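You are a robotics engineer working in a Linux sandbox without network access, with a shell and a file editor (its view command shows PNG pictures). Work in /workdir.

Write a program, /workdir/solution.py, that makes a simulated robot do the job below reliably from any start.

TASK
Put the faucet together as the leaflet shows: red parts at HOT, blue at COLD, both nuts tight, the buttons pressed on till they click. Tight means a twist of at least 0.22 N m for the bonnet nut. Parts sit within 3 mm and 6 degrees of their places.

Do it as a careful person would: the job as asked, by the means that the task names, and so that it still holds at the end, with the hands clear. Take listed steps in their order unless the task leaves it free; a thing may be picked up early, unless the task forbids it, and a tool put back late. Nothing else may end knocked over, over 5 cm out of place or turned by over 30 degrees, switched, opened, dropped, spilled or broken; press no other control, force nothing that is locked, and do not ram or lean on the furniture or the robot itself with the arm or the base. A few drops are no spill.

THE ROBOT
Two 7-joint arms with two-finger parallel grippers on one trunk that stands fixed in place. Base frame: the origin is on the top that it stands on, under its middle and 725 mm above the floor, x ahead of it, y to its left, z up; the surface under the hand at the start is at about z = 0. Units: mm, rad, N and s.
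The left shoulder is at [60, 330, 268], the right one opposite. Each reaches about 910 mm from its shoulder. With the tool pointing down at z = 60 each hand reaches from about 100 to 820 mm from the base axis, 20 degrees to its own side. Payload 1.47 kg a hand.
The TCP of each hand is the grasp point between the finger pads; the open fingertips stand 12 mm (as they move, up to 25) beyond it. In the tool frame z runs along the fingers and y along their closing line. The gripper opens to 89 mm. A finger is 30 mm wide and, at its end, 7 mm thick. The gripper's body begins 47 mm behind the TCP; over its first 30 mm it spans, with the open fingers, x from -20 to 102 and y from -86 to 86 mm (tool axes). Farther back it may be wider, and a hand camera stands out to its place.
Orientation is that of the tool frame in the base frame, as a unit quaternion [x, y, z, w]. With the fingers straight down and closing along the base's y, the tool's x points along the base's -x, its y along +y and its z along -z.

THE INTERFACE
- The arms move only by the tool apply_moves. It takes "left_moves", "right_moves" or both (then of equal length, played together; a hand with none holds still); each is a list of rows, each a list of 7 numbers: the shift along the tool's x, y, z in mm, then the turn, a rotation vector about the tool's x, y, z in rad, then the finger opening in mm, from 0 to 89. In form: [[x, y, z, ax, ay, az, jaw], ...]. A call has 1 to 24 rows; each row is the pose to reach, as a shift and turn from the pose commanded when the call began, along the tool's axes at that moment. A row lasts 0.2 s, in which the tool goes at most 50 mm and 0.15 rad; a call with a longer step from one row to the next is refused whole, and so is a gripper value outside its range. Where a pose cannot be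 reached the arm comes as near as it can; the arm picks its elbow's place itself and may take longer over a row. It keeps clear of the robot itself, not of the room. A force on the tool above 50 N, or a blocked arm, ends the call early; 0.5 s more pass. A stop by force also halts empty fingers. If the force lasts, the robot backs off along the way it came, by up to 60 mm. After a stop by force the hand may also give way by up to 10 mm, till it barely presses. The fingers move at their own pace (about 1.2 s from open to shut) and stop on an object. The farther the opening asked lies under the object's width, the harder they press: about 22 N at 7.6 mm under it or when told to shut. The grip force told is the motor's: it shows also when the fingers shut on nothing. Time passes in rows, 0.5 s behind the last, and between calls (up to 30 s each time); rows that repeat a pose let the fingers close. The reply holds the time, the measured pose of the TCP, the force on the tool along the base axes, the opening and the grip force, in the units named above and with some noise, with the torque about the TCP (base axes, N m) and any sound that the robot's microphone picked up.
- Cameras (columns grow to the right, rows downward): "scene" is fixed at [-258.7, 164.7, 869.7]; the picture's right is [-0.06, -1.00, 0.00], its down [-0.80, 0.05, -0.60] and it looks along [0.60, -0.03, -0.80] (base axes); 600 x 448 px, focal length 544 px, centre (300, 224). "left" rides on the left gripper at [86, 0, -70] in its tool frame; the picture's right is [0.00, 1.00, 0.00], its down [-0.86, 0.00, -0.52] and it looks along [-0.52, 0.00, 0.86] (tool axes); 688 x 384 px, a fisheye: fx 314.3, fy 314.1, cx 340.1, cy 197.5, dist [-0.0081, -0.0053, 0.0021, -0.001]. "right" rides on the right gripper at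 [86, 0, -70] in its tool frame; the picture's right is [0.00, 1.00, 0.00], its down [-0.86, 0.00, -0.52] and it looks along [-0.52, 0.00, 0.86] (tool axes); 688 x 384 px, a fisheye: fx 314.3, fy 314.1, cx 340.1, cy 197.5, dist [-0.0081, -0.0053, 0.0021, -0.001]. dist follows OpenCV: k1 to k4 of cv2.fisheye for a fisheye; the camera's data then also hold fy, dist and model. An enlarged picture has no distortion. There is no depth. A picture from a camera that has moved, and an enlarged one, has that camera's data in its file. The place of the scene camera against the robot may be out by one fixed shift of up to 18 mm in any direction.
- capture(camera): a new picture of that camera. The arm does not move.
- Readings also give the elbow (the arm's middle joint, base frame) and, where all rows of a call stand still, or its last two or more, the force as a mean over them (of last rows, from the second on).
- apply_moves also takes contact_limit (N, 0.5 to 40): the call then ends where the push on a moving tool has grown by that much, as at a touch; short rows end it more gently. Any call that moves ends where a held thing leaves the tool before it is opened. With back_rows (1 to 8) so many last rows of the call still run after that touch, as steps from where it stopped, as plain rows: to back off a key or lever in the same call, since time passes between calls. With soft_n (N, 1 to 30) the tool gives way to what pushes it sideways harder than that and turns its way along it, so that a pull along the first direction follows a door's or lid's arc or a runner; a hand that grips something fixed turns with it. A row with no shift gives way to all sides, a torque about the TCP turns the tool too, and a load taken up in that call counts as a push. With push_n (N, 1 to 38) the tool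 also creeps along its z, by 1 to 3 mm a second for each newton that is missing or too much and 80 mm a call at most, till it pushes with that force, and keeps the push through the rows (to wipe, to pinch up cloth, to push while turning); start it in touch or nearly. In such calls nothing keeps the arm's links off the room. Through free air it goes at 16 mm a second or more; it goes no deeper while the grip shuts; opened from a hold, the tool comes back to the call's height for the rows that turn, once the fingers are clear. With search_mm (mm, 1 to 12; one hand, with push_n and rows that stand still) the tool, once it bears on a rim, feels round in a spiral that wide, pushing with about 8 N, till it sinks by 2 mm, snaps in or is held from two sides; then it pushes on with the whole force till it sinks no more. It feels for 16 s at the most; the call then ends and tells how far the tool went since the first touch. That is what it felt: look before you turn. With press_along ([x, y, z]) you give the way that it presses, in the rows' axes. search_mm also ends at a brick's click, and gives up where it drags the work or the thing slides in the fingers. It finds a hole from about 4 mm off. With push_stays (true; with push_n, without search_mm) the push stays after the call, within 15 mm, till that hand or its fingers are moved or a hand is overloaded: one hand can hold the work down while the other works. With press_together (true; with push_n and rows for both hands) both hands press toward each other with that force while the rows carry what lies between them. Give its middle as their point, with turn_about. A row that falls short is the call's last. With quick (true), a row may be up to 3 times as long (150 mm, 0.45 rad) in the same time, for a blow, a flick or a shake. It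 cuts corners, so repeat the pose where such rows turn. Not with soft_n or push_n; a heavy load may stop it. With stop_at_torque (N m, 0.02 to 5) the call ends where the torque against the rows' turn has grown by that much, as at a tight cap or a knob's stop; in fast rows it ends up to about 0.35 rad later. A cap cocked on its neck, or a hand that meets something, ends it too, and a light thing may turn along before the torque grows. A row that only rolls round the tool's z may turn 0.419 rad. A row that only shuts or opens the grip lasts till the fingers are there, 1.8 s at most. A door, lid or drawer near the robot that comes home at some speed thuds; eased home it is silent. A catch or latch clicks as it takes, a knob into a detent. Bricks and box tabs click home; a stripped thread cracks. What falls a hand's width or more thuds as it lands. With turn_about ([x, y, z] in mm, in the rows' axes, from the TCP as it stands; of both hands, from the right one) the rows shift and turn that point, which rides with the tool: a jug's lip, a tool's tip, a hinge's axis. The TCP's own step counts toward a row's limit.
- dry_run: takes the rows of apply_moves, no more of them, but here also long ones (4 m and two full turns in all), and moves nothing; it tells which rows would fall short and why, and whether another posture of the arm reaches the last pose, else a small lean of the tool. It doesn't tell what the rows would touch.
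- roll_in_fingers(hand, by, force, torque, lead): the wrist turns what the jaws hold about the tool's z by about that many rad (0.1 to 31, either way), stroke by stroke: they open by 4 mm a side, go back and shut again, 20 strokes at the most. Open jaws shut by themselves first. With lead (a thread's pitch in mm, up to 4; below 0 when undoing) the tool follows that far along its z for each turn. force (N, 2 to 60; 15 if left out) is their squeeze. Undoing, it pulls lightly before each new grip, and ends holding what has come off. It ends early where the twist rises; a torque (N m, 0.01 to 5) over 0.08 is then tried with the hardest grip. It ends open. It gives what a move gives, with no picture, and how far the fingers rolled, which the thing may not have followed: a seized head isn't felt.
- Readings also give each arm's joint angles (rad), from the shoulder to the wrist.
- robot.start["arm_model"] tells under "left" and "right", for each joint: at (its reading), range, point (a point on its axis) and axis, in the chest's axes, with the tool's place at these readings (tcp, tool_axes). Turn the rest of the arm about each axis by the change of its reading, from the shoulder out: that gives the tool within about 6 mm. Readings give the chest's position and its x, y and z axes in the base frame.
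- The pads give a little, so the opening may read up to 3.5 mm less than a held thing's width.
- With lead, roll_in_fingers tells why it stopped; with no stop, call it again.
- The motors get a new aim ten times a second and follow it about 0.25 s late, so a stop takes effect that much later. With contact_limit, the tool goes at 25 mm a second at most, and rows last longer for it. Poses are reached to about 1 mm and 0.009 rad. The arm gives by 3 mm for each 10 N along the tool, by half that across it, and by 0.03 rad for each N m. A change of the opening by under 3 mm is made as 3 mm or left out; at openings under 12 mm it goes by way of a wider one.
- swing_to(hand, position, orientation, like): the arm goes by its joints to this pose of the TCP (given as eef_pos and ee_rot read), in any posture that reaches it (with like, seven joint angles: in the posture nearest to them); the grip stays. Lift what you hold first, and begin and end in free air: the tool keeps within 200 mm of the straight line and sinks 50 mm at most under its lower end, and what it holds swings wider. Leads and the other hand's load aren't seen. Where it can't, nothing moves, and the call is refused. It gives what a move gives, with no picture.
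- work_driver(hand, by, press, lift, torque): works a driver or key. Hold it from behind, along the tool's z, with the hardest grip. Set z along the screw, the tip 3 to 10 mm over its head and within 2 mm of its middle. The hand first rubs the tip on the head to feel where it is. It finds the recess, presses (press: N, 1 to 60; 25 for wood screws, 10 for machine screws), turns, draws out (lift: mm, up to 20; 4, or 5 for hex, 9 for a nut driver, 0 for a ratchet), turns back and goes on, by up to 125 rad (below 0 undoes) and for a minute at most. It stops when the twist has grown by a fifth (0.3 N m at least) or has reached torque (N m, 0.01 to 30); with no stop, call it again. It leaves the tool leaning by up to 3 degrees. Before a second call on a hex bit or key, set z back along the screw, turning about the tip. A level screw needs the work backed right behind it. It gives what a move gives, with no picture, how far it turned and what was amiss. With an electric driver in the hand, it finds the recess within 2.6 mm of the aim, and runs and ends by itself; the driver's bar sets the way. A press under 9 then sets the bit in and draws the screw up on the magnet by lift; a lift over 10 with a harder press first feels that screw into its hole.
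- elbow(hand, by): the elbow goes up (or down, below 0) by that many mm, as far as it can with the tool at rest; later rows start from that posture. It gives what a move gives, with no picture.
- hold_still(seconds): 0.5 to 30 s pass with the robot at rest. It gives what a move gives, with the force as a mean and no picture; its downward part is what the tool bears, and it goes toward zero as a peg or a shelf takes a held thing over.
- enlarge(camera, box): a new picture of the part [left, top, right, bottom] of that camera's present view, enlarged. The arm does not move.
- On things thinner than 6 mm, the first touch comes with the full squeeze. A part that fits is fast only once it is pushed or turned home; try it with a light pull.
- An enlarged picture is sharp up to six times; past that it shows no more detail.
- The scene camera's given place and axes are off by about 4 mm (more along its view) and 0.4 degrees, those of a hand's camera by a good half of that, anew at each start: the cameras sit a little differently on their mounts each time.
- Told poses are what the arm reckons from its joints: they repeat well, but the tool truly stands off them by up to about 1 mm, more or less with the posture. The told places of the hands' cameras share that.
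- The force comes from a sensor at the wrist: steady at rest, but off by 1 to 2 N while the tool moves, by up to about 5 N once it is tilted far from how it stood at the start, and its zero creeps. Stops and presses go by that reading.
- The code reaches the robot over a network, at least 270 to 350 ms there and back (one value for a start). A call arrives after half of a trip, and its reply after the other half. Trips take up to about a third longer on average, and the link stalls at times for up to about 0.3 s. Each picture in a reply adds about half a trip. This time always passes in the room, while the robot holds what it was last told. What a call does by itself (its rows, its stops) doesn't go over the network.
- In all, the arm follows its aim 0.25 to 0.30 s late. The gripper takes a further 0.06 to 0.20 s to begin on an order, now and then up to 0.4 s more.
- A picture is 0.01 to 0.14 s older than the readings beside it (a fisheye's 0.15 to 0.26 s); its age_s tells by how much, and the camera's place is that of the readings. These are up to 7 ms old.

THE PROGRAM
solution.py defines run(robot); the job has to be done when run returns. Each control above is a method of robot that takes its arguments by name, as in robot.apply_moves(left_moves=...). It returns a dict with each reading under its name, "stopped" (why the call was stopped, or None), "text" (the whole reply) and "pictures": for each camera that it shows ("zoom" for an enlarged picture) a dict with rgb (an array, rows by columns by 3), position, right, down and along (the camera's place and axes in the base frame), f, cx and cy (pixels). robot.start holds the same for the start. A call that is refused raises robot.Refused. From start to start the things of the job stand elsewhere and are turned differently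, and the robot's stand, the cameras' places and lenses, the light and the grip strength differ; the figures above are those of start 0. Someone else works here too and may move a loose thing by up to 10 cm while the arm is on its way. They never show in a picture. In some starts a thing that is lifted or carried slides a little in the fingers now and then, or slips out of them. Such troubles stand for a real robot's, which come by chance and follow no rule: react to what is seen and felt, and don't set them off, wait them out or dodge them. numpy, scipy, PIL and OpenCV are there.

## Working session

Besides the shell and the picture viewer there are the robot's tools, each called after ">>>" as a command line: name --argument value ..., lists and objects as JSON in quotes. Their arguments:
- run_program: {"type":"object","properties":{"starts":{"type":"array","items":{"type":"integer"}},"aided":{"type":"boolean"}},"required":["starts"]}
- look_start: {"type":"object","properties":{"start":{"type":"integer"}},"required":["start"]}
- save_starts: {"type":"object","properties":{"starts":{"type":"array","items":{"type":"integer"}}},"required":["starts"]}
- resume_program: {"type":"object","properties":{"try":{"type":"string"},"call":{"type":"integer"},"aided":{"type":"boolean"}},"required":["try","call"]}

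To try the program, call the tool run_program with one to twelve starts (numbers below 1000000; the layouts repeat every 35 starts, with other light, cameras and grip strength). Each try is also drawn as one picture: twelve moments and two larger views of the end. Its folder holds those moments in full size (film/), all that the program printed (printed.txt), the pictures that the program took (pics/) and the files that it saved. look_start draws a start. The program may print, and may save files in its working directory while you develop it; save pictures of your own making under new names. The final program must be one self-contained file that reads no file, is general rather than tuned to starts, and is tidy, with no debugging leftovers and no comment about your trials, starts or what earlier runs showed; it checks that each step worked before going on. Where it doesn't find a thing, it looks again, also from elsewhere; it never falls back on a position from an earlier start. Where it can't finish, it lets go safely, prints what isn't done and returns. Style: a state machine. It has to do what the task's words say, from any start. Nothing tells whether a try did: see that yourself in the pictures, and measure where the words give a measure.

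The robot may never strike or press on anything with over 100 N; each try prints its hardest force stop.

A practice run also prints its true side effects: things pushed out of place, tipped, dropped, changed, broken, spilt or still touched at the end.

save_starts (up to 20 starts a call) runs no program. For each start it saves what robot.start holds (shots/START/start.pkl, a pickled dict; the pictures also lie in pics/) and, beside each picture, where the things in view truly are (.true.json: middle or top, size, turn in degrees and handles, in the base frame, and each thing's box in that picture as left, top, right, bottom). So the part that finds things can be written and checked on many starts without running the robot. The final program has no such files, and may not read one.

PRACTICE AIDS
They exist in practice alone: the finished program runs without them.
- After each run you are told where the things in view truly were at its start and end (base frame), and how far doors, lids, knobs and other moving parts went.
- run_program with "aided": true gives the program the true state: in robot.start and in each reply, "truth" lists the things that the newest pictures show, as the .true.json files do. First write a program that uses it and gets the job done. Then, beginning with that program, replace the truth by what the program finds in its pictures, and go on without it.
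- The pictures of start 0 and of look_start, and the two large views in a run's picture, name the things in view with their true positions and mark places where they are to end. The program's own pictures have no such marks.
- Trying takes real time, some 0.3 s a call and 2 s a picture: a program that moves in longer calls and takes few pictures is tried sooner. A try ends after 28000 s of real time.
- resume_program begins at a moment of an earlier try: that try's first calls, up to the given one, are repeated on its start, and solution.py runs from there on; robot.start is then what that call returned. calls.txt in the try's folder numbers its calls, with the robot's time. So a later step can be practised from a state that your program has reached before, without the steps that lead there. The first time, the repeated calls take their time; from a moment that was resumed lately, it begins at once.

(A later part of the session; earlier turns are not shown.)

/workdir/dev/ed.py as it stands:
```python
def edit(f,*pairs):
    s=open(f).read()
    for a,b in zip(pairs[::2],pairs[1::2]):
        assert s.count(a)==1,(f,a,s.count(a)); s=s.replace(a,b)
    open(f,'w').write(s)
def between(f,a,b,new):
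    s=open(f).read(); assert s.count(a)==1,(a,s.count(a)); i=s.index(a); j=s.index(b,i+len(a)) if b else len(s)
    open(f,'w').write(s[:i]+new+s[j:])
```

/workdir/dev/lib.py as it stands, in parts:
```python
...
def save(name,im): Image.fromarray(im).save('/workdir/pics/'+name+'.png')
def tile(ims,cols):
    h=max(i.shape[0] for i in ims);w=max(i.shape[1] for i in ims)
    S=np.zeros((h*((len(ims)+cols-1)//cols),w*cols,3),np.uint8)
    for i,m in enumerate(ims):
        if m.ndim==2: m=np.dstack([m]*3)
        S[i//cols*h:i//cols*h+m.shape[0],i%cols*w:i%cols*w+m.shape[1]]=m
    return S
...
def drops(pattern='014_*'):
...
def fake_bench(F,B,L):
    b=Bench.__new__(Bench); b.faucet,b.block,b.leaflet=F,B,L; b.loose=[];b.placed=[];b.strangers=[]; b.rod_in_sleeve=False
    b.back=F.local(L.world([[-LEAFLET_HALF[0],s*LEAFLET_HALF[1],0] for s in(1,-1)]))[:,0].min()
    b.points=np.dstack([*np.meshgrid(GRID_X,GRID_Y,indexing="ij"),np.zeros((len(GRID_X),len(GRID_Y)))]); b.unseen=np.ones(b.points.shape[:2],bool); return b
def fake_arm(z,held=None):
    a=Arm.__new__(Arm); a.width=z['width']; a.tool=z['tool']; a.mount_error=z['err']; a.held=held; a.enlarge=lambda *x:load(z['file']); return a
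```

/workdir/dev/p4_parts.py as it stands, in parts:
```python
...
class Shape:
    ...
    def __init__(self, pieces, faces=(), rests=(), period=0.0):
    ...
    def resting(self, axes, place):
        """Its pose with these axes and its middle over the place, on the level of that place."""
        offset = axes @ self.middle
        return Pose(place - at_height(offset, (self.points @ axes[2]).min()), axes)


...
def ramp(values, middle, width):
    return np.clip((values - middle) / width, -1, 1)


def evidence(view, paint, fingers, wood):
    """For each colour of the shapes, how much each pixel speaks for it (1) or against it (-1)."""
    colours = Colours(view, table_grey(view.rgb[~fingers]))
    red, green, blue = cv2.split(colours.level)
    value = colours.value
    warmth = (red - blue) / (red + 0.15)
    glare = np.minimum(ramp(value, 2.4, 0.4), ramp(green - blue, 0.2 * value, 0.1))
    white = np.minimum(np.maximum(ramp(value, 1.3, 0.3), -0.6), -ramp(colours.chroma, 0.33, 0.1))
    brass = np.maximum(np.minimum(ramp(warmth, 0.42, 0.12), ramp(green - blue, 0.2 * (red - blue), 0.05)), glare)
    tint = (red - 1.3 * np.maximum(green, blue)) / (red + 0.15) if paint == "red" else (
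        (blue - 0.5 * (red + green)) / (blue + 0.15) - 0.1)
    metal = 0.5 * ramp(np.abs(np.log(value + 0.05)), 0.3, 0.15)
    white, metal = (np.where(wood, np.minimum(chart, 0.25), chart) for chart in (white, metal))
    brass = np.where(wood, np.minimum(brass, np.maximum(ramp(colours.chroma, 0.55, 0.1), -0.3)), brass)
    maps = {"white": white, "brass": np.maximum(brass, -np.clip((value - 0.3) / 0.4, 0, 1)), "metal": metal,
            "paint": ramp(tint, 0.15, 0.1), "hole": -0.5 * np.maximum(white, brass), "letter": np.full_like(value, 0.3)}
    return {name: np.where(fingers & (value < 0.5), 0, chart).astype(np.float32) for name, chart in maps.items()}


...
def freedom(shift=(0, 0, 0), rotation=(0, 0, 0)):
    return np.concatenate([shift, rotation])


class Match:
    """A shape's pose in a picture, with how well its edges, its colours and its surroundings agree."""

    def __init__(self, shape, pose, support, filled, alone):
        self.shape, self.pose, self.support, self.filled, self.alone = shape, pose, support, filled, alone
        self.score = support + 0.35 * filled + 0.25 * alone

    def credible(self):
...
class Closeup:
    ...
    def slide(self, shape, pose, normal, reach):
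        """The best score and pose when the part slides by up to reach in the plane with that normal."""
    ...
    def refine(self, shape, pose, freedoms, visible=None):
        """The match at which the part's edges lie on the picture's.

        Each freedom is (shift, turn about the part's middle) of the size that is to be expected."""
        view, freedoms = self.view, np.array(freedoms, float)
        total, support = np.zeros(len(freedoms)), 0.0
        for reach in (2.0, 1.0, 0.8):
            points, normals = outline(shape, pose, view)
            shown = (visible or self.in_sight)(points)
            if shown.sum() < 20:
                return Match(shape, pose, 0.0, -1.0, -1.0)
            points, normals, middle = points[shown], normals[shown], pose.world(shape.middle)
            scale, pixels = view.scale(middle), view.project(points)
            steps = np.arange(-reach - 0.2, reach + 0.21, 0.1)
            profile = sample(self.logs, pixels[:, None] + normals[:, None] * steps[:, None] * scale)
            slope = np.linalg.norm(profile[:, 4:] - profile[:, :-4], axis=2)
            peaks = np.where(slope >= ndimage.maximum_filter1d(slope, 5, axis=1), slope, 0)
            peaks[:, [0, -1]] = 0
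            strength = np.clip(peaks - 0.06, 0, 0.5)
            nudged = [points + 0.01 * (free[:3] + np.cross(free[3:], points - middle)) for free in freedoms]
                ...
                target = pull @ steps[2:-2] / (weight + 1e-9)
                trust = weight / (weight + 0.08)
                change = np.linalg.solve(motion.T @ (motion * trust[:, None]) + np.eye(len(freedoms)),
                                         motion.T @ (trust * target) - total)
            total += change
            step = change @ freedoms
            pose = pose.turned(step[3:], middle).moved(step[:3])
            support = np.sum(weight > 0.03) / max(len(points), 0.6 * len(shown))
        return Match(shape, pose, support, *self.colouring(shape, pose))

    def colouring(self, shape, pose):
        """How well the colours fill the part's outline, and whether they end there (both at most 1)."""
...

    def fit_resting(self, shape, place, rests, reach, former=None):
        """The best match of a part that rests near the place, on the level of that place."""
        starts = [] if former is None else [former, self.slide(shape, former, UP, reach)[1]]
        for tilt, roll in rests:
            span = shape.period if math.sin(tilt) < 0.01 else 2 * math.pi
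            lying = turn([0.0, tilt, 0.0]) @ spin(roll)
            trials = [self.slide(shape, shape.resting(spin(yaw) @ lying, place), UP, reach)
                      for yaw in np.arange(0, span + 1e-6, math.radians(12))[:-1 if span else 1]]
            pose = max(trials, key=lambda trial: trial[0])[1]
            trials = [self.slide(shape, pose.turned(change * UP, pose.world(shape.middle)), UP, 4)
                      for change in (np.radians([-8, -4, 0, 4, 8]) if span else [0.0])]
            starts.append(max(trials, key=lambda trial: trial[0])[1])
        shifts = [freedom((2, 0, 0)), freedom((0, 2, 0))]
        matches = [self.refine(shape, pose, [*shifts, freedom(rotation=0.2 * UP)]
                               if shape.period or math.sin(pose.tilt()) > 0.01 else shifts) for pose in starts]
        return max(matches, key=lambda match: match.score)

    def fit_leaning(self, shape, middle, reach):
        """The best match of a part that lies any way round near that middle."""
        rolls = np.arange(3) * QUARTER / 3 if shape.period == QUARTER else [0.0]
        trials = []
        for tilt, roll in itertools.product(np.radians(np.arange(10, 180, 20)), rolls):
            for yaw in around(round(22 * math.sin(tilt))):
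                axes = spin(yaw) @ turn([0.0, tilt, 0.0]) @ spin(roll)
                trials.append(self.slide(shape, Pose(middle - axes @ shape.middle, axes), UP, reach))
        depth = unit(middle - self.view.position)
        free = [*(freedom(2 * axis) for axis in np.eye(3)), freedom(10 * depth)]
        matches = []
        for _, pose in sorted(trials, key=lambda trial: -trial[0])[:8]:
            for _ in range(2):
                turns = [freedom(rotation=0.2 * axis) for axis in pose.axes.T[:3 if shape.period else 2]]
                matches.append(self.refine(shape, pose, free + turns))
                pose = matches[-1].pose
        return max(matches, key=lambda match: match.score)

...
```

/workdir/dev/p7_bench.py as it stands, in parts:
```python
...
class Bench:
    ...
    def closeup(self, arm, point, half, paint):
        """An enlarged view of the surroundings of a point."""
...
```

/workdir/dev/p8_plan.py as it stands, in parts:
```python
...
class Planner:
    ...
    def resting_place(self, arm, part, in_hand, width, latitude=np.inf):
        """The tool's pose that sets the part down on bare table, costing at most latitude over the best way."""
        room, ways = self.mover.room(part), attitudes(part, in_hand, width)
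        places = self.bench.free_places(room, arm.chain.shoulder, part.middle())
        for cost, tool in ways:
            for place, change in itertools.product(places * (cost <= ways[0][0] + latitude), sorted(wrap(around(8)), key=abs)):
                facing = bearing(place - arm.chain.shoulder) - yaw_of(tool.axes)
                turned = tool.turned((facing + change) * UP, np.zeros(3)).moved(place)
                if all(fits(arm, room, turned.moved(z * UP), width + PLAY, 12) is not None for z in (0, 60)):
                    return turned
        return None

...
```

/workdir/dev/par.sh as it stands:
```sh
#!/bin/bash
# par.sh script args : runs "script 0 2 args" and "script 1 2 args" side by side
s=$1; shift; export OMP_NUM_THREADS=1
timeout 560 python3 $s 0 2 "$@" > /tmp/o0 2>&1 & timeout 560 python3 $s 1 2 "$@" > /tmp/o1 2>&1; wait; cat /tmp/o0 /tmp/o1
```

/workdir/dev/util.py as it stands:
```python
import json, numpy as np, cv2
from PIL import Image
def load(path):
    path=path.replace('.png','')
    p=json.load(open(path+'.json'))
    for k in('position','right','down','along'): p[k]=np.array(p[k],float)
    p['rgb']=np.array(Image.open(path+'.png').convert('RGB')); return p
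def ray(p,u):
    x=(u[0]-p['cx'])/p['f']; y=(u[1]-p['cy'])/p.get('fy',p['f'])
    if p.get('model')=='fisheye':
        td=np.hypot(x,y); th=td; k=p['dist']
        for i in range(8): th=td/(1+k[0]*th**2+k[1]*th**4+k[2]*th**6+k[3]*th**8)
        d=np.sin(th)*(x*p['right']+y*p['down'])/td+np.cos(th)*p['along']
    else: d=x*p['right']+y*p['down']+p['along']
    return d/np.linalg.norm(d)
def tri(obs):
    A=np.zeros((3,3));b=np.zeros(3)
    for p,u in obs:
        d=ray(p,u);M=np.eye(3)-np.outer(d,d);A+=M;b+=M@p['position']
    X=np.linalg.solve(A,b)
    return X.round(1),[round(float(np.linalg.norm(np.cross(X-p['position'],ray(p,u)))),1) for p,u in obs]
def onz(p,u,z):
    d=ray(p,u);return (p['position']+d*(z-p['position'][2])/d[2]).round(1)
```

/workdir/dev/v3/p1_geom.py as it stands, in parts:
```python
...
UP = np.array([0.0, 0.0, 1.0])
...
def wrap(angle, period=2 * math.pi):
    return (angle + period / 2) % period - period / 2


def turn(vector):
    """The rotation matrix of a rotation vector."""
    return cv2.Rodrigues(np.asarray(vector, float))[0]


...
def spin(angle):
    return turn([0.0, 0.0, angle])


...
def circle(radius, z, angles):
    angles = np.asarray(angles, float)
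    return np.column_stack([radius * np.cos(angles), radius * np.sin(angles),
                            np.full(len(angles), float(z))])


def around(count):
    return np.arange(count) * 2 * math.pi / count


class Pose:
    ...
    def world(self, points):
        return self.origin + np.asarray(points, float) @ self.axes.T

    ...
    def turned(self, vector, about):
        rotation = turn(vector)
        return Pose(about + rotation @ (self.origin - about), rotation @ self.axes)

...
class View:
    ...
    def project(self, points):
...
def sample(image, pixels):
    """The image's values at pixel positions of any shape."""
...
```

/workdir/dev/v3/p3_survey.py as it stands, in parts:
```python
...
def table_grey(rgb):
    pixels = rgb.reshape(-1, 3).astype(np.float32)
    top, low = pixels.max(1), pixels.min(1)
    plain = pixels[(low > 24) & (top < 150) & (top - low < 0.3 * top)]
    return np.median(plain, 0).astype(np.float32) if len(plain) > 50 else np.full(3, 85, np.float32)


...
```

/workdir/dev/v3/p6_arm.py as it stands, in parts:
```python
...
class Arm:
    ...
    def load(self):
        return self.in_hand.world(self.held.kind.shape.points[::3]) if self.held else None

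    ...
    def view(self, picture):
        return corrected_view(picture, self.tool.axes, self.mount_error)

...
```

```bash
cd /workdir/dev; cat > e1.py <<'EOF'
from ed import *
edit('p8_plan.py','''        for cost, tool in ways:
            for place, change in itertools.product(places * (cost <= ways[0][0] + latitude), sorted(wrap(around(8)), key=abs)):
''','''        for tool in (tool for cost, tool in ways if cost <= ways[0][0] + latitude):
            for place, change in itertools.product(places, sorted(wrap(around(8)), key=abs)):
''')
edit('p4_parts.py','''    metal = 0.5 * ramp(np.abs(np.log(value + 0.05)), 0.3, 0.15)
''','''    metal = 0.6 * np.maximum(ramp(value, 1.25, 0.2), -0.3 * ramp(value, 0.6, 0.3).clip(0))
''',
'''    maps = {"white": white, "brass": np.maximum(brass, -np.clip((value - 0.3) / 0.4, 0, 1)), "metal": metal,
''','''    brass = np.maximum(brass, -np.clip(np.minimum(value - 0.3, 2.6 - value) / 0.4, 0, 1))
    maps = {"white": white, "brass": brass, "metal": metal,
''')
between('p4_parts.py','    def fit_resting(','    def fit_leaning(','''    def fit_resting(self, shape, place, rests, reach, former=None):
        """The best match of a part that rests near the place, on the level of that place."""
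        starts = [] if former is None else [former, self.slide(shape, former, UP, reach)[1]]
        for tilt, roll in rests:
            lying = math.sin(tilt) > 0.01
            span = 2 * math.pi if lying else shape.period
            axes = turn([0.0, tilt, 0.0]) @ spin(roll)
            trials = [self.slide(shape, shape.resting(spin(yaw) @ axes, place), UP, reach)
                      for yaw in np.arange(0, span + 1e-6, math.radians(12))[:-1 if span else 1]]
            for _, pose in sorted(trials, key=lambda trial: -trial[0])[:3 if "metal" in shape.colours else 1]:
                nearby = [self.slide(shape, pose.turned(change * UP, pose.world(shape.middle)), UP, 4)
                          for change in (np.radians([-8, -4, 0, 4, 8]) if span else [0.0])]
                starts.append(max(nearby, key=lambda trial: trial[0])[1])
        matches = []
        for pose in starts:
            free, axis = [freedom((2, 0, 0)), freedom((0, 2, 0))], pose.axes[:, 2]
            if shape.period or math.sin(pose.tilt()) > 0.01:
                free.append(freedom(rotation=0.2 * UP))
            if shape.period == math.pi and math.sin(pose.tilt()) > 0.5:
                free += [freedom(rotation=0.06 * np.cross(UP, axis)), freedom(rotation=0.2 * axis)]
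            matches.append(self.refine(shape, pose, free))
        return max(matches, key=lambda match: match.score)

''')
EOF
python3 e1.py; time ./par.sh t_drop.py | sort -k2,2 -s | cut -c1-200
```

```text
37.6 button     z  6 t  0 ok  err [-0.  1.  0.] t  0 sup 1.00 fill 0.83 alone 1.00 0.1s
38.2 button     z 10 t 90 ok  err [ 0.  1. -1.] t 90 sup 1.00 fill 0.85 alone 1.00 0.1s
38.4 button     z  6 t180 BAD err [0. 1. 0.] t  0 sup 0.97 fill 0.88 alone 0.93 0.1s | lean err [-1. -1.  6.] t170 sup 0.99 fill 0.90 alone 0.92 0.3s
45.5 button     z  6 t180 BAD err [0. 0. 0.] t  0 sup 0.98 fill 0.88 alone 1.00 0.1s | lean err [ 1. -4.  4.] t166 sup 1.00 fill 0.89 alone 1.00 0.3s
36.2 button     z  6 t180 BAD err [2. 2. 0.] t  0 sup 0.99 fill 0.89 alone 1.00 0.1s | lean err [-3. -3.  8.] t106 sup 0.99 fill 0.84 alone 1.00 0.3s
36.4 button     z 10 t 90 ok  err [ 1.  2. -1.] t 90 sup 0.97 fill 0.87 alone 1.00 0.1s
40.0 button     z 46 t  0 ok  err [1. 0. 0.] t  0 sup 0.96 fill 0.66 alone 1.00 0.1s
41.7 button     z  6 t180 ok  err [1. 0. 0.] t180 sup 1.00 fill 0.89 alone 1.00 0.1s
43.5 button     z  6 t  0 ok  err [ 3. -1.  0.] t  0 sup 1.00 fill 0.83 alone 1.00 0.1s
47.1 button     z  6 t180 BAD err [0. 2. 0.] t  0 sup 1.00 fill 0.91 alone 1.00 0.1s | lean err [0. 2. 5.] t168 sup 1.00 fill 0.91 alone 1.00 0.3s
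51.1 button     z 10 t 90 ok  err [ 1. -1. -1.] t 90 sup 0.92 fill 0.84 alone 1.00 0.1s
35.0 cartridge  z124 t  0 BAD err [  6.   3. -50.] t  0 sup 0.58 fill 0.84 alone 0.16 0.5s | lean err [  5.   3. -47.] t  7 sup 0.58 fill 0.76 alone 0.19 0.5s
36.1 cartridge  z 15 t 80 ok  err [1. 0. 0.] t 80 sup 0.90 fill 0.52 alone 0.72 0.7s
36.7 cartridge  z 74 t  0 ok  err [1. 1. 0.] t  0 sup 0.99 fill 0.78 alone 1.00 0.7s
37.4 cartridge  z 12 t102 ok  err [ 1.  0. -0.] t102 sup 0.90 fill 0.75 alone 1.00 0.6s
40.3 cartridge  z 16 t 80 ok  err [ 1.  0. -1.] t 81 sup 0.92 fill 0.61 alone 1.00 0.7s
41.6 cartridge  z 12 t102 BAD err [ 4. -1. -0.] t101 sup 0.97 fill 0.75 alone 0.98 0.5s | lean err [ 4. -0. -1.] t101 sup 0.94 fill 0.76 alone 0.98 0.5s
45.7 cartridge  z 16 t 80 ok  err [ 0. -1. -1.] t 79 sup 0.92 fill 0.70 alone 1.00 0.6s
47.0 cartridge  z 14 t 91 ok  err [1. 2. 2.] t 87 sup 0.88 fill 0.78 alone 0.86 0.7s
48.2 cartridge  z 64 t 90 BAD err [-1. -2. -8.] t 87 sup 0.85 fill 0.69 alone 0.33 0.7s | lean err [-1. -1. -0.] t 87 sup 0.95 fill 0.70 alone 0.39 0.6s
51.6 cartridge  z 16 t 80 BAD err [31. -9. -1.] t 82 sup 0.44 fill 0.68 alone -0.55 0.3s | lean err [0. 4. 6.] t 59 sup 0.75 fill 0.69 alone 0.62 0.3s
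38.3 cartridge  z 16 t 80 ok  err [ 1.  1. -1.] t 81 sup 0.91 fill 0.68 alone 1.00 0.8s
41.5 cartridge  z 14 t 89 ok  err [1. 0. 2.] t 86 sup 0.88 fill 0.74 alone 0.77 0.7s
43.1 cartridge  z 56 t 80 ok  err [ 2.  1. -1.] t 80 sup 0.89 fill 0.78 alone 0.85 0.7s
43.7 cartridge  z 56 t 80 ok  err [ 2. -0. -0.] t 79 sup 0.89 fill 0.59 alone 0.93 0.7s
45.1 cartridge  z 16 t 80 ok  err [ 1.  0. -1.] t 79 sup 0.86 fill 0.80 alone 1.00 0.6s
48.3 cartridge  z 16 t 80 ok  err [-1. -0. -1.] t 79 sup 0.94 fill 0.80 alone 1.00 0.7s
51.5 cartridge  z 12 t102 ok  err [-0.  0. -0.] t102 sup 0.95 fill 0.80 alone 0.44 0.7s
54.3 cartridge  z 34 t  0 ok  err [ 0. -1.  0.] t  0 sup 1.00 fill 0.83 alone 1.00 0.7s
38.0 handle     z 58 t148 BAD err [ 0. -5. -6.] t180 sup 0.31 fill 0.61 alone 1.00 0.5s | lean err [-0.  1.  0.] t149 sup 0.92 fill 0.29 alone 1.00 1.6s
40.5 handle     z 12 t  0 ok  err [-1.  1.  0.] t  0 sup 1.00 fill 0.66 alone 1.00 0.3s
41.4 handle     z 12 t180 ok  err [1. 1. 0.] t180 sup 1.00 fill 0.86 alone 1.00 0.5s
43.0 handle     z 12 t  0 ok  err [ 1. -1. -0.] t  0 sup 0.90 fill 0.54 alone 1.00 0.5s
43.4 handle     z 12 t  0 ok  err [ 2. -1.  0.] t  0 sup 0.99 fill 0.81 alone 0.99 0.5s
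45.3 handle     z 12 t  0 ok  err [ 1. -1.  0.] t  0 sup 0.97 fill 0.65 alone 1.00 0.5s
48.4 handle     z 12 t  0 ok  err [0. 0. 0.] t  0 sup 1.00 fill 0.73 alone 0.98 0.5s
51.2 handle     z 12 t  0 BAD err [-2.  5.  0.] t  0 sup 0.80 fill 0.52 alone 1.00 0.4s | lean err [-1.  3. -2.] t  0 sup 0.87 fill 0.52 alone 1.00 1.3s
54.0 handle     z 12 t180 ok  err [-0. -1.  0.] t180 sup 1.00 fill 0.83 alone 1.00 0.4s
36.0 handle     z 54 t 13 BAD err [ 0.  0. -2.] t180 sup 0.63 fill 0.68 alone 0.98 0.5s | lean err [1. 1. 1.] t 14 sup 0.91 fill 0.65 alone 0.98 1.7s
36.6 handle     z 12 t  0 ok  err [2. 1. 0.] t  0 sup 0.91 fill 0.80 alone 0.93 0.5s
37.1 handle     z 12 t180 ok  err [0. 0. 0.] t180 sup 0.98 fill 0.79 alone 1.00 0.5s
37.3 handle     z 12 t  0 ok  err [0. 2. 0.] t  0 sup 1.00 fill 0.59 alone 1.00 0.5s
38.5 handle     z 12 t  0 ok  err [1. 1. 0.] t  0 sup 1.00 fill 0.84 alone 0.67 0.5s
40.6 handle     z 12 t  0 ok  err [1. 0. 0.] t  0 sup 0.99 fill 0.67 alone 0.99 0.5s
41.1 handle     z 12 t180 ok  err [1. 1. 0.] t180 sup 1.00 fill 0.65 alone 1.00 0.5s
45.4 handle     z 12 t  0 ok  err [-0. -0.  0.] t  0 sup 1.00 fill 0.83 alone 1.00 0.5s
48.5 handle     z 12 t  0 ok  err [-0. -1.  0.] t  0 sup 1.00 fill 0.81 alone 1.00 0.5s
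51.3 handle     z 12 t180 ok  err [-1.  1.  0.] t180 sup 1.00 fill 0.75 alone 1.00 0.5s
54.5 handle     z 12 t180 ok  err [ 0. -1.  0.] t180 sup 0.99 fill 0.79 alone 1.00 0.4s
36.5 nut        z  7 t180 ok  err [0. 1. 0.] t180 sup 0.99 fill 0.76 alone 1.00 0.1s
37.2 nut        z 76 t 90 BAD err [  0.  -2. -17.] t 90 sup 0.92 fill 0.89 alone 0.11 0.1s | lean err [  1.   0. -12.] t 92 sup 0.91 fill 0.85 alone 0.13 0.5s
38.6 nut        z  7 t180 ok  err [1. 1. 0.] t180 sup 0.93 fill 0.87 alone 1.00 0.1s
41.2 nut        z  7 t  0 ok  err [1. 0. 0.] t  0 sup 0.91 fill 0.67 alone 1.00 0.1s
43.2 nut        z  7 t180 ok  err [ 3. -1.  0.] t180 sup 0.90 fill 0.88 alone 1.00 0.1s
43.6 nut        z  7 t180 ok  err [ 3. -0.  0.] t180 sup 0.82 fill 0.88 alone 1.00 0.1s
45.0 nut        z 12 t 90 BAD err [-7. 13.  7.] t 90 sup 0.45 fill 0.37 alone 0.79 0.1s | lean err [-1.  1.  3.] t 95 sup 0.51 fill 0.35 alone 0.79 0.2s
48.0 nut        z 47 t  0 ok  err [-0. -0.  0.] t  0 sup 0.94 fill 0.84 alone 1.00 0.1s
51.4 nut        z  7 t  0 ok  err [ 0. -0.  0.] t  0 sup 0.88 fill 0.91 alone 1.00 0.1s
54.4 nut        z  7 t180 ok  err [ 1. -2.  0.] t180 sup 0.99 fill 0.52 alone 1.00 0.1s
54.6 nut        z  7 t180 ok  err [-0. -1.  0.] t180 sup 0.83 fill 0.85 alone 1.00 0.1s
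36.8 nut        z 18 t 42 BAD err [  4.  -2. -11.] t180 sup 0.50 fill 0.86 alone 1.00 0.1s | lean err [-1.  4.  7.] t 41 sup 0.97 fill 0.84 alone 1.00 0.5s
37.7 nut        z  7 t180 ok  err [0. 0. 0.] t180 sup 0.98 fill 0.90 alone 0.99 0.1s
38.7 nut        z  7 t  0 ok  err [-0.  1.  0.] t  0 sup 0.99 fill 0.91 alone 1.00 0.1s
40.4 nut        z  7 t  0 ok  err [-0.  1.  0.] t  0 sup 0.92 fill 0.86 alone 1.00 0.1s
45.6 nut        z  7 t180 ok  err [ 0. -0.  0.] t180 sup 0.95 fill 0.86 alone 1.00 0.1s
47.3 nut        z  7 t  0 BAD err [-0.  1.  0.] t  0 sup 0.94 fill -0.59 alone 1.00 0.1s
48.7 nut        z  7 t  0 BAD err [ 2. -3.  0.] t  0 sup 0.90 fill -0.06 alone 1.00 0.1s | lean err [ 5. -8.  6.] t  1 sup 0.87 fill -0.06 alone 1.00 0.4s
36.3 rod        z  5 t 86 ok  err [ 1.  1. -0.] t 86 sup 0.85 fill 0.40 alone 1.00 0.1s
40.1 rod        z  5 t 86 BAD err [ -9. -15.  -0.] t 86 sup 0.96 fill 0.59 alone 0.93 0.1s | lean err [-0.  0.  4.] t 90 sup 0.88 fill 0.60 alone 1.00 0.4s
41.0 rod        z  5 t 86 ok  err [ 0.  1. -0.] t 86 sup 0.92 fill 0.59 alone 1.00 0.1s
47.2 rod        z  5 t 86 ok  err [-1.  2. -0.] t 86 sup 0.83 fill 0.54 alone 1.00 0.1s
54.2 rod        z 18 t 67 BAD err [  1.  25. -13.] t 86 sup 0.14 fill 0.63 alone 0.08 0.1s | lean err [-6.  6. -2.] t 31 sup 0.15 fill 0.69 alone 0.15 0.3s
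37.5 rod        z  5 t 86 ok  err [ 1.  1. -0.] t 86 sup 0.72 fill 0.70 alone 0.16 0.1s | lean err [-2.  0.  7.] t106 sup 0.74 fill 0.70 alone 0.15 0.4s
38.1 rod        z  5 t 86 BAD err [ 1.  5. -0.] t 86 sup 0.63 fill 0.54 alone 1.00 0.1s | lean err [ 0.  1. -2.] t 75 sup 0.90 fill 0.61 alone 0.98 0.4s
43.3 rod        z  5 t 86 BAD err [ 5. -0. -0.] t 86 sup 0.86 fill 0.45 alone 1.00 0.1s | lean err [ 6. -2.  2.] t102 sup 0.74 fill 0.40 alone 1.00 0.3s
45.8 rod        z 96 t  2 BAD err [ 34. -15. -51.] t 86 sup 0.27 fill 0.49 alone 1.00 0.1s | lean err [ 41.   3. -19.] t110 sup 0.72 fill 0.04 alone 1.00 0.3s
48.1 rod        z  5 t 86 ok  err [ 1. -2. -0.] t 86 sup 0.87 fill 0.69 alone 0.93 0.1s
real	0m21.293s
user	0m40.185s
sys	0m0.644s
```

```bash
cd /workdir/dev; cat > t_show.py <<'EOF'
from lib import *
ims=pickle.load(open('/tmp/ims0.pkl','rb'))+pickle.load(open('/tmp/ims1.pkl','rb'))
save('z',tile(ims,8)); print(len(ims))
EOF
python3 t_show.py
```

```text
42
```

View /workdir/pics/z.png

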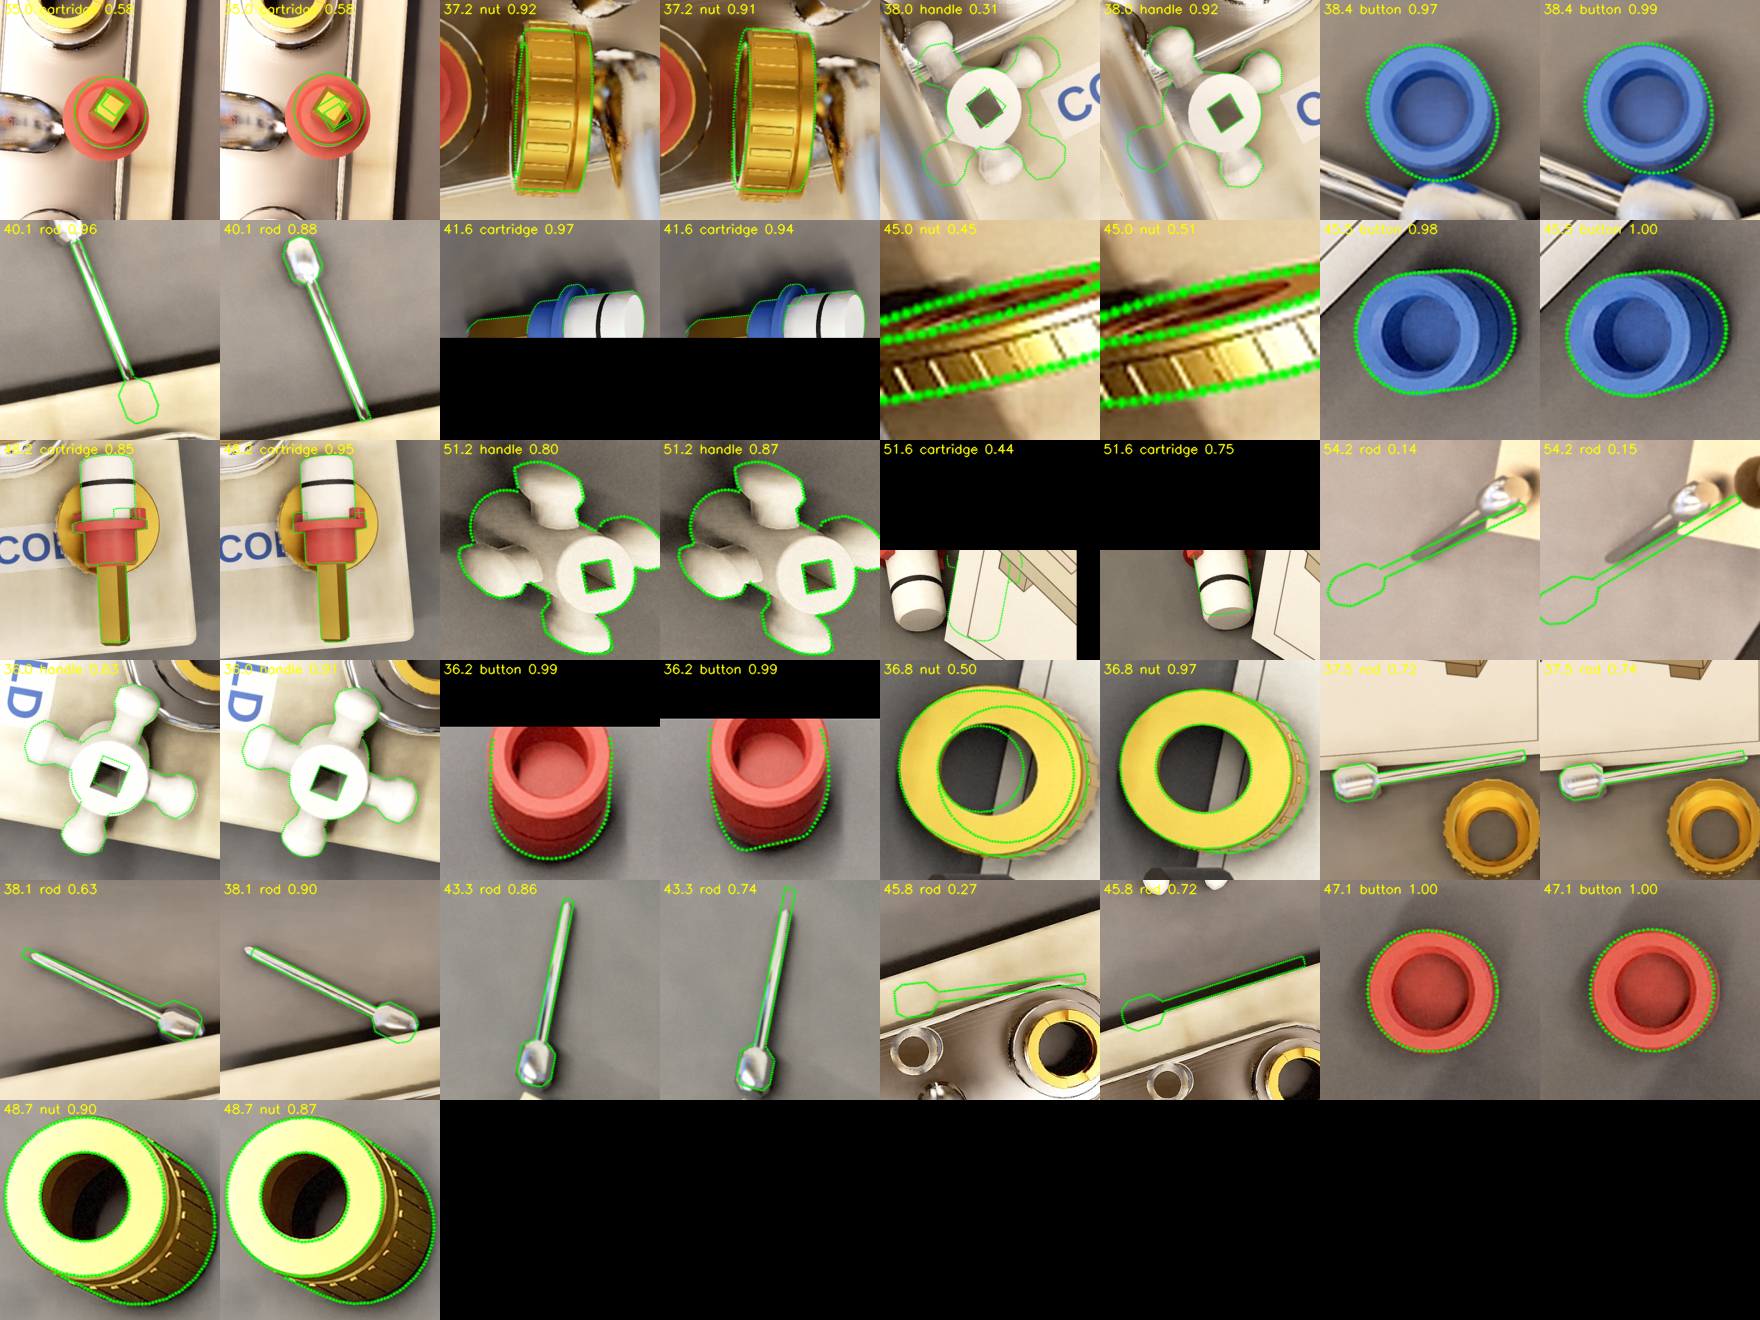

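```bash
cd /workdir/dev; cat > t1.py <<'EOF'
from lib import *
for e in drops():
    if e['tag'].split()[0] in ('47.3','48.7','41.2','54.4','51.4'):
        b=fake_bench(e['F'],e['B'],e['L']); c=e['centre']; cu=b.closeup(fake_arm(e['z']),c,62,None); v=cu.view
        P=c+circle(15,7.2,around(6)); print(e['tag'],table_grey(v.rgb),sample(v.rgb,v.project(P)).tolist())
EOF
python3 t1.py
```

```text
41.2 nut [126. 110. 100.] [[254, 222, 68], [255, 214, 63], [255, 231, 76], [255, 255, 129], [255, 255, 149], [255, 246, 97]]
47.3 nut [137. 123. 112.] [[255, 255, 199], [253, 253, 176], [254, 255, 198], [254, 255, 234], [253, 255, 240], [254, 254, 225]]
48.7 nut [140. 134. 127.] [[255, 252, 132], [254, 254, 171], [253, 252, 204], [255, 255, 186], [254, 254, 150], [255, 254, 138]]
51.4 nut [88. 78. 66.] [[204, 153, 34], [197, 141, 30], [193, 139, 29], [205, 155, 33], [231, 190, 52], [224, 184, 49]]
54.4 nut [128. 110.  99.] [[255, 255, 141], [156, 94, 39], [255, 255, 179], [199, 119, 13], [253, 223, 58], [255, 238, 77]]
```

```bash
cd /workdir/dev; cat > e1.py <<'EOF'
from ed import *
edit('p4_parts.py','''    glare = np.minimum(ramp(value, 2.4, 0.4), ramp(green - blue, 0.2 * value, 0.1))
''','''    dazzle = ramp(view.rgb[..., 1].astype(np.float32), 238, 12)
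    glare = np.minimum(np.maximum(dazzle, ramp(value, 2.4, 0.4)), ramp(green - blue, 0.08 * value, 0.1))
''','''    white, metal = (np.where(wood, np.minimum(chart, 0.25), chart) for chart in (white, metal))
''','''    white, metal = np.where(wood, np.minimum(white, 0.25), white), np.where(wood, 0, metal)
''','''    brass = np.maximum(brass, -np.clip(np.minimum(value - 0.3, 2.6 - value) / 0.4, 0, 1))
''','''    brass = np.maximum(brass, -np.clip(np.minimum((value - 0.3) / 0.4, -dazzle), 0, 1))
''',
'''        return Match(shape, pose, support, *self.colouring(shape, pose))
''','''        return Match(shape, pose, support, *self.colouring(shape, pose), shown.mean())
''','''                return Match(shape, pose, 0.0, -1.0, -1.0)
''','''                return Match(shape, pose)
''','''    def __init__(self, shape, pose, support, filled, alone):
        self.shape, self.pose, self.support, self.filled, self.alone = shape, pose, support, filled, alone
        self.score = support + 0.35 * filled + 0.25 * alone
''','''    def __init__(self, shape, pose, support=0.0, filled=-1.0, alone=-1.0, shown=0.0):
        self.shape, self.pose, self.support, self.filled, self.alone = shape, pose, support, filled, alone
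        self.score = support * (0.7 + 0.3 * shown) + 0.35 * filled + 0.25 * alone
''')
EOF
python3 e1.py; time ./par.sh t_drop.py | sort -k2,2 -s | grep -E 'rod|nut' | cut -c1-200
```

```text
36.5 nut        z  7 t180 ok  err [0. 1. 0.] t180 sup 0.99 fill 0.82 alone 1.00 0.1s
37.2 nut        z 76 t 90 BAD err [  0.  -2. -17.] t 90 sup 0.92 fill 0.89 alone 0.11 0.1s | lean err [  1.   0. -12.] t 92 sup 0.91 fill 0.85 alone 0.13 0.4s
38.6 nut        z  7 t180 ok  err [1. 1. 0.] t180 sup 0.93 fill 0.87 alone 1.00 0.1s
41.2 nut        z  7 t  0 ok  err [1. 0. 0.] t  0 sup 0.91 fill 0.86 alone 1.00 0.1s
43.2 nut        z  7 t180 ok  err [ 3. -1.  0.] t180 sup 0.90 fill 0.88 alone 1.00 0.1s
43.6 nut        z  7 t180 ok  err [ 3. -0.  0.] t180 sup 0.82 fill 0.88 alone 1.00 0.1s
45.0 nut        z 12 t 90 BAD err [-7. 13.  7.] t 90 sup 0.45 fill 0.47 alone 0.79 0.1s | lean err [-1.  1.  3.] t 95 sup 0.51 fill 0.45 alone 0.79 0.2s
48.0 nut        z 47 t  0 ok  err [-0. -0.  0.] t  0 sup 0.94 fill 0.84 alone 1.00 0.1s
51.4 nut        z  7 t  0 ok  err [ 0. -0.  0.] t  0 sup 0.88 fill 0.91 alone 1.00 0.1s
54.4 nut        z  7 t180 ok  err [ 1. -2.  0.] t180 sup 0.99 fill 0.77 alone 1.00 0.1s
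54.6 nut        z  7 t180 ok  err [-0. -1.  0.] t180 sup 0.83 fill 0.85 alone 1.00 0.1s
36.8 nut        z 18 t 42 BAD err [  4.  -2. -11.] t180 sup 0.50 fill 0.86 alone 1.00 0.1s | lean err [-1.  4.  7.] t 41 sup 0.97 fill 0.84 alone 1.00 0.5s
37.7 nut        z  7 t180 ok  err [0. 0. 0.] t180 sup 0.98 fill 0.90 alone 0.99 0.1s
38.7 nut        z  7 t  0 ok  err [-0.  1.  0.] t  0 sup 0.99 fill 0.91 alone 1.00 0.1s
40.4 nut        z  7 t  0 ok  err [-0.  1.  0.] t  0 sup 0.92 fill 0.89 alone 1.00 0.1s
45.6 nut        z  7 t180 ok  err [ 0. -0.  0.] t180 sup 0.95 fill 0.86 alone 1.00 0.1s
47.3 nut        z  7 t  0 ok  err [-0.  1.  0.] t  0 sup 0.94 fill 0.68 alone 1.00 0.1s
48.7 nut        z  7 t  0 BAD err [ 2. -3.  0.] t  0 sup 0.90 fill 0.78 alone 1.00 0.1s | lean err [ 4. -7.  5.] t  2 sup 0.86 fill 0.77 alone 1.00 0.4s
36.3 rod        z  5 t 86 ok  err [ 1.  1. -0.] t 86 sup 0.85 fill 0.40 alone 1.00 0.1s
40.1 rod        z  5 t 86 ok  err [ 1.  0. -0.] t 86 sup 0.87 fill 0.60 alone 1.00 0.1s
41.0 rod        z  5 t 86 ok  err [ 0.  1. -0.] t 86 sup 0.92 fill 0.61 alone 1.00 0.1s
47.2 rod        z  5 t 86 ok  err [-1.  2. -0.] t 86 sup 0.83 fill 0.54 alone 1.00 0.1s
54.2 rod        z 18 t 67 BAD err [-55.   2. -13.] t 86 sup 0.00 fill 0.78 alone 0.16 0.1s | lean err [-2. 18. -3.] t 32 sup 0.18 fill 0.70 alone 0.02 0.3s
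37.5 rod        z  5 t 86 ok  err [ 1.  1. -0.] t 86 sup 0.72 fill 0.70 alone 0.16 0.1s | lean err [-2.  0.  7.] t106 sup 0.74 fill 0.70 alone 0.15 0.3s
38.1 rod        z  5 t 86 BAD err [ 1.  5. -0.] t 86 sup 0.63 fill 0.54 alone 1.00 0.1s | lean err [  2.   6. -19.] t 91 sup 0.89 fill 0.61 alone 1.00 0.4s
43.3 rod        z  5 t 86 BAD err [ 5. -0. -0.] t 86 sup 0.86 fill 0.45 alone 1.00 0.1s | lean err [ 6. -2.  2.] t102 sup 0.74 fill 0.40 alone 1.00 0.3s
45.8 rod        z 96 t  2 BAD err [ 46.   3. -51.] t 86 sup 0.41 fill -0.06 alone 1.00 0.1s | lean err [ 41.   3. -19.] t110 sup 0.72 fill -0.07 alone 1.00 0.3s
48.1 rod        z  5 t 86 ok  err [ 1. -2. -0.] t 86 sup 0.87 fill 0.69 alone 0.93 0.1s
real	0m20.836s
user	0m39.121s
sys	0m0.742s
```

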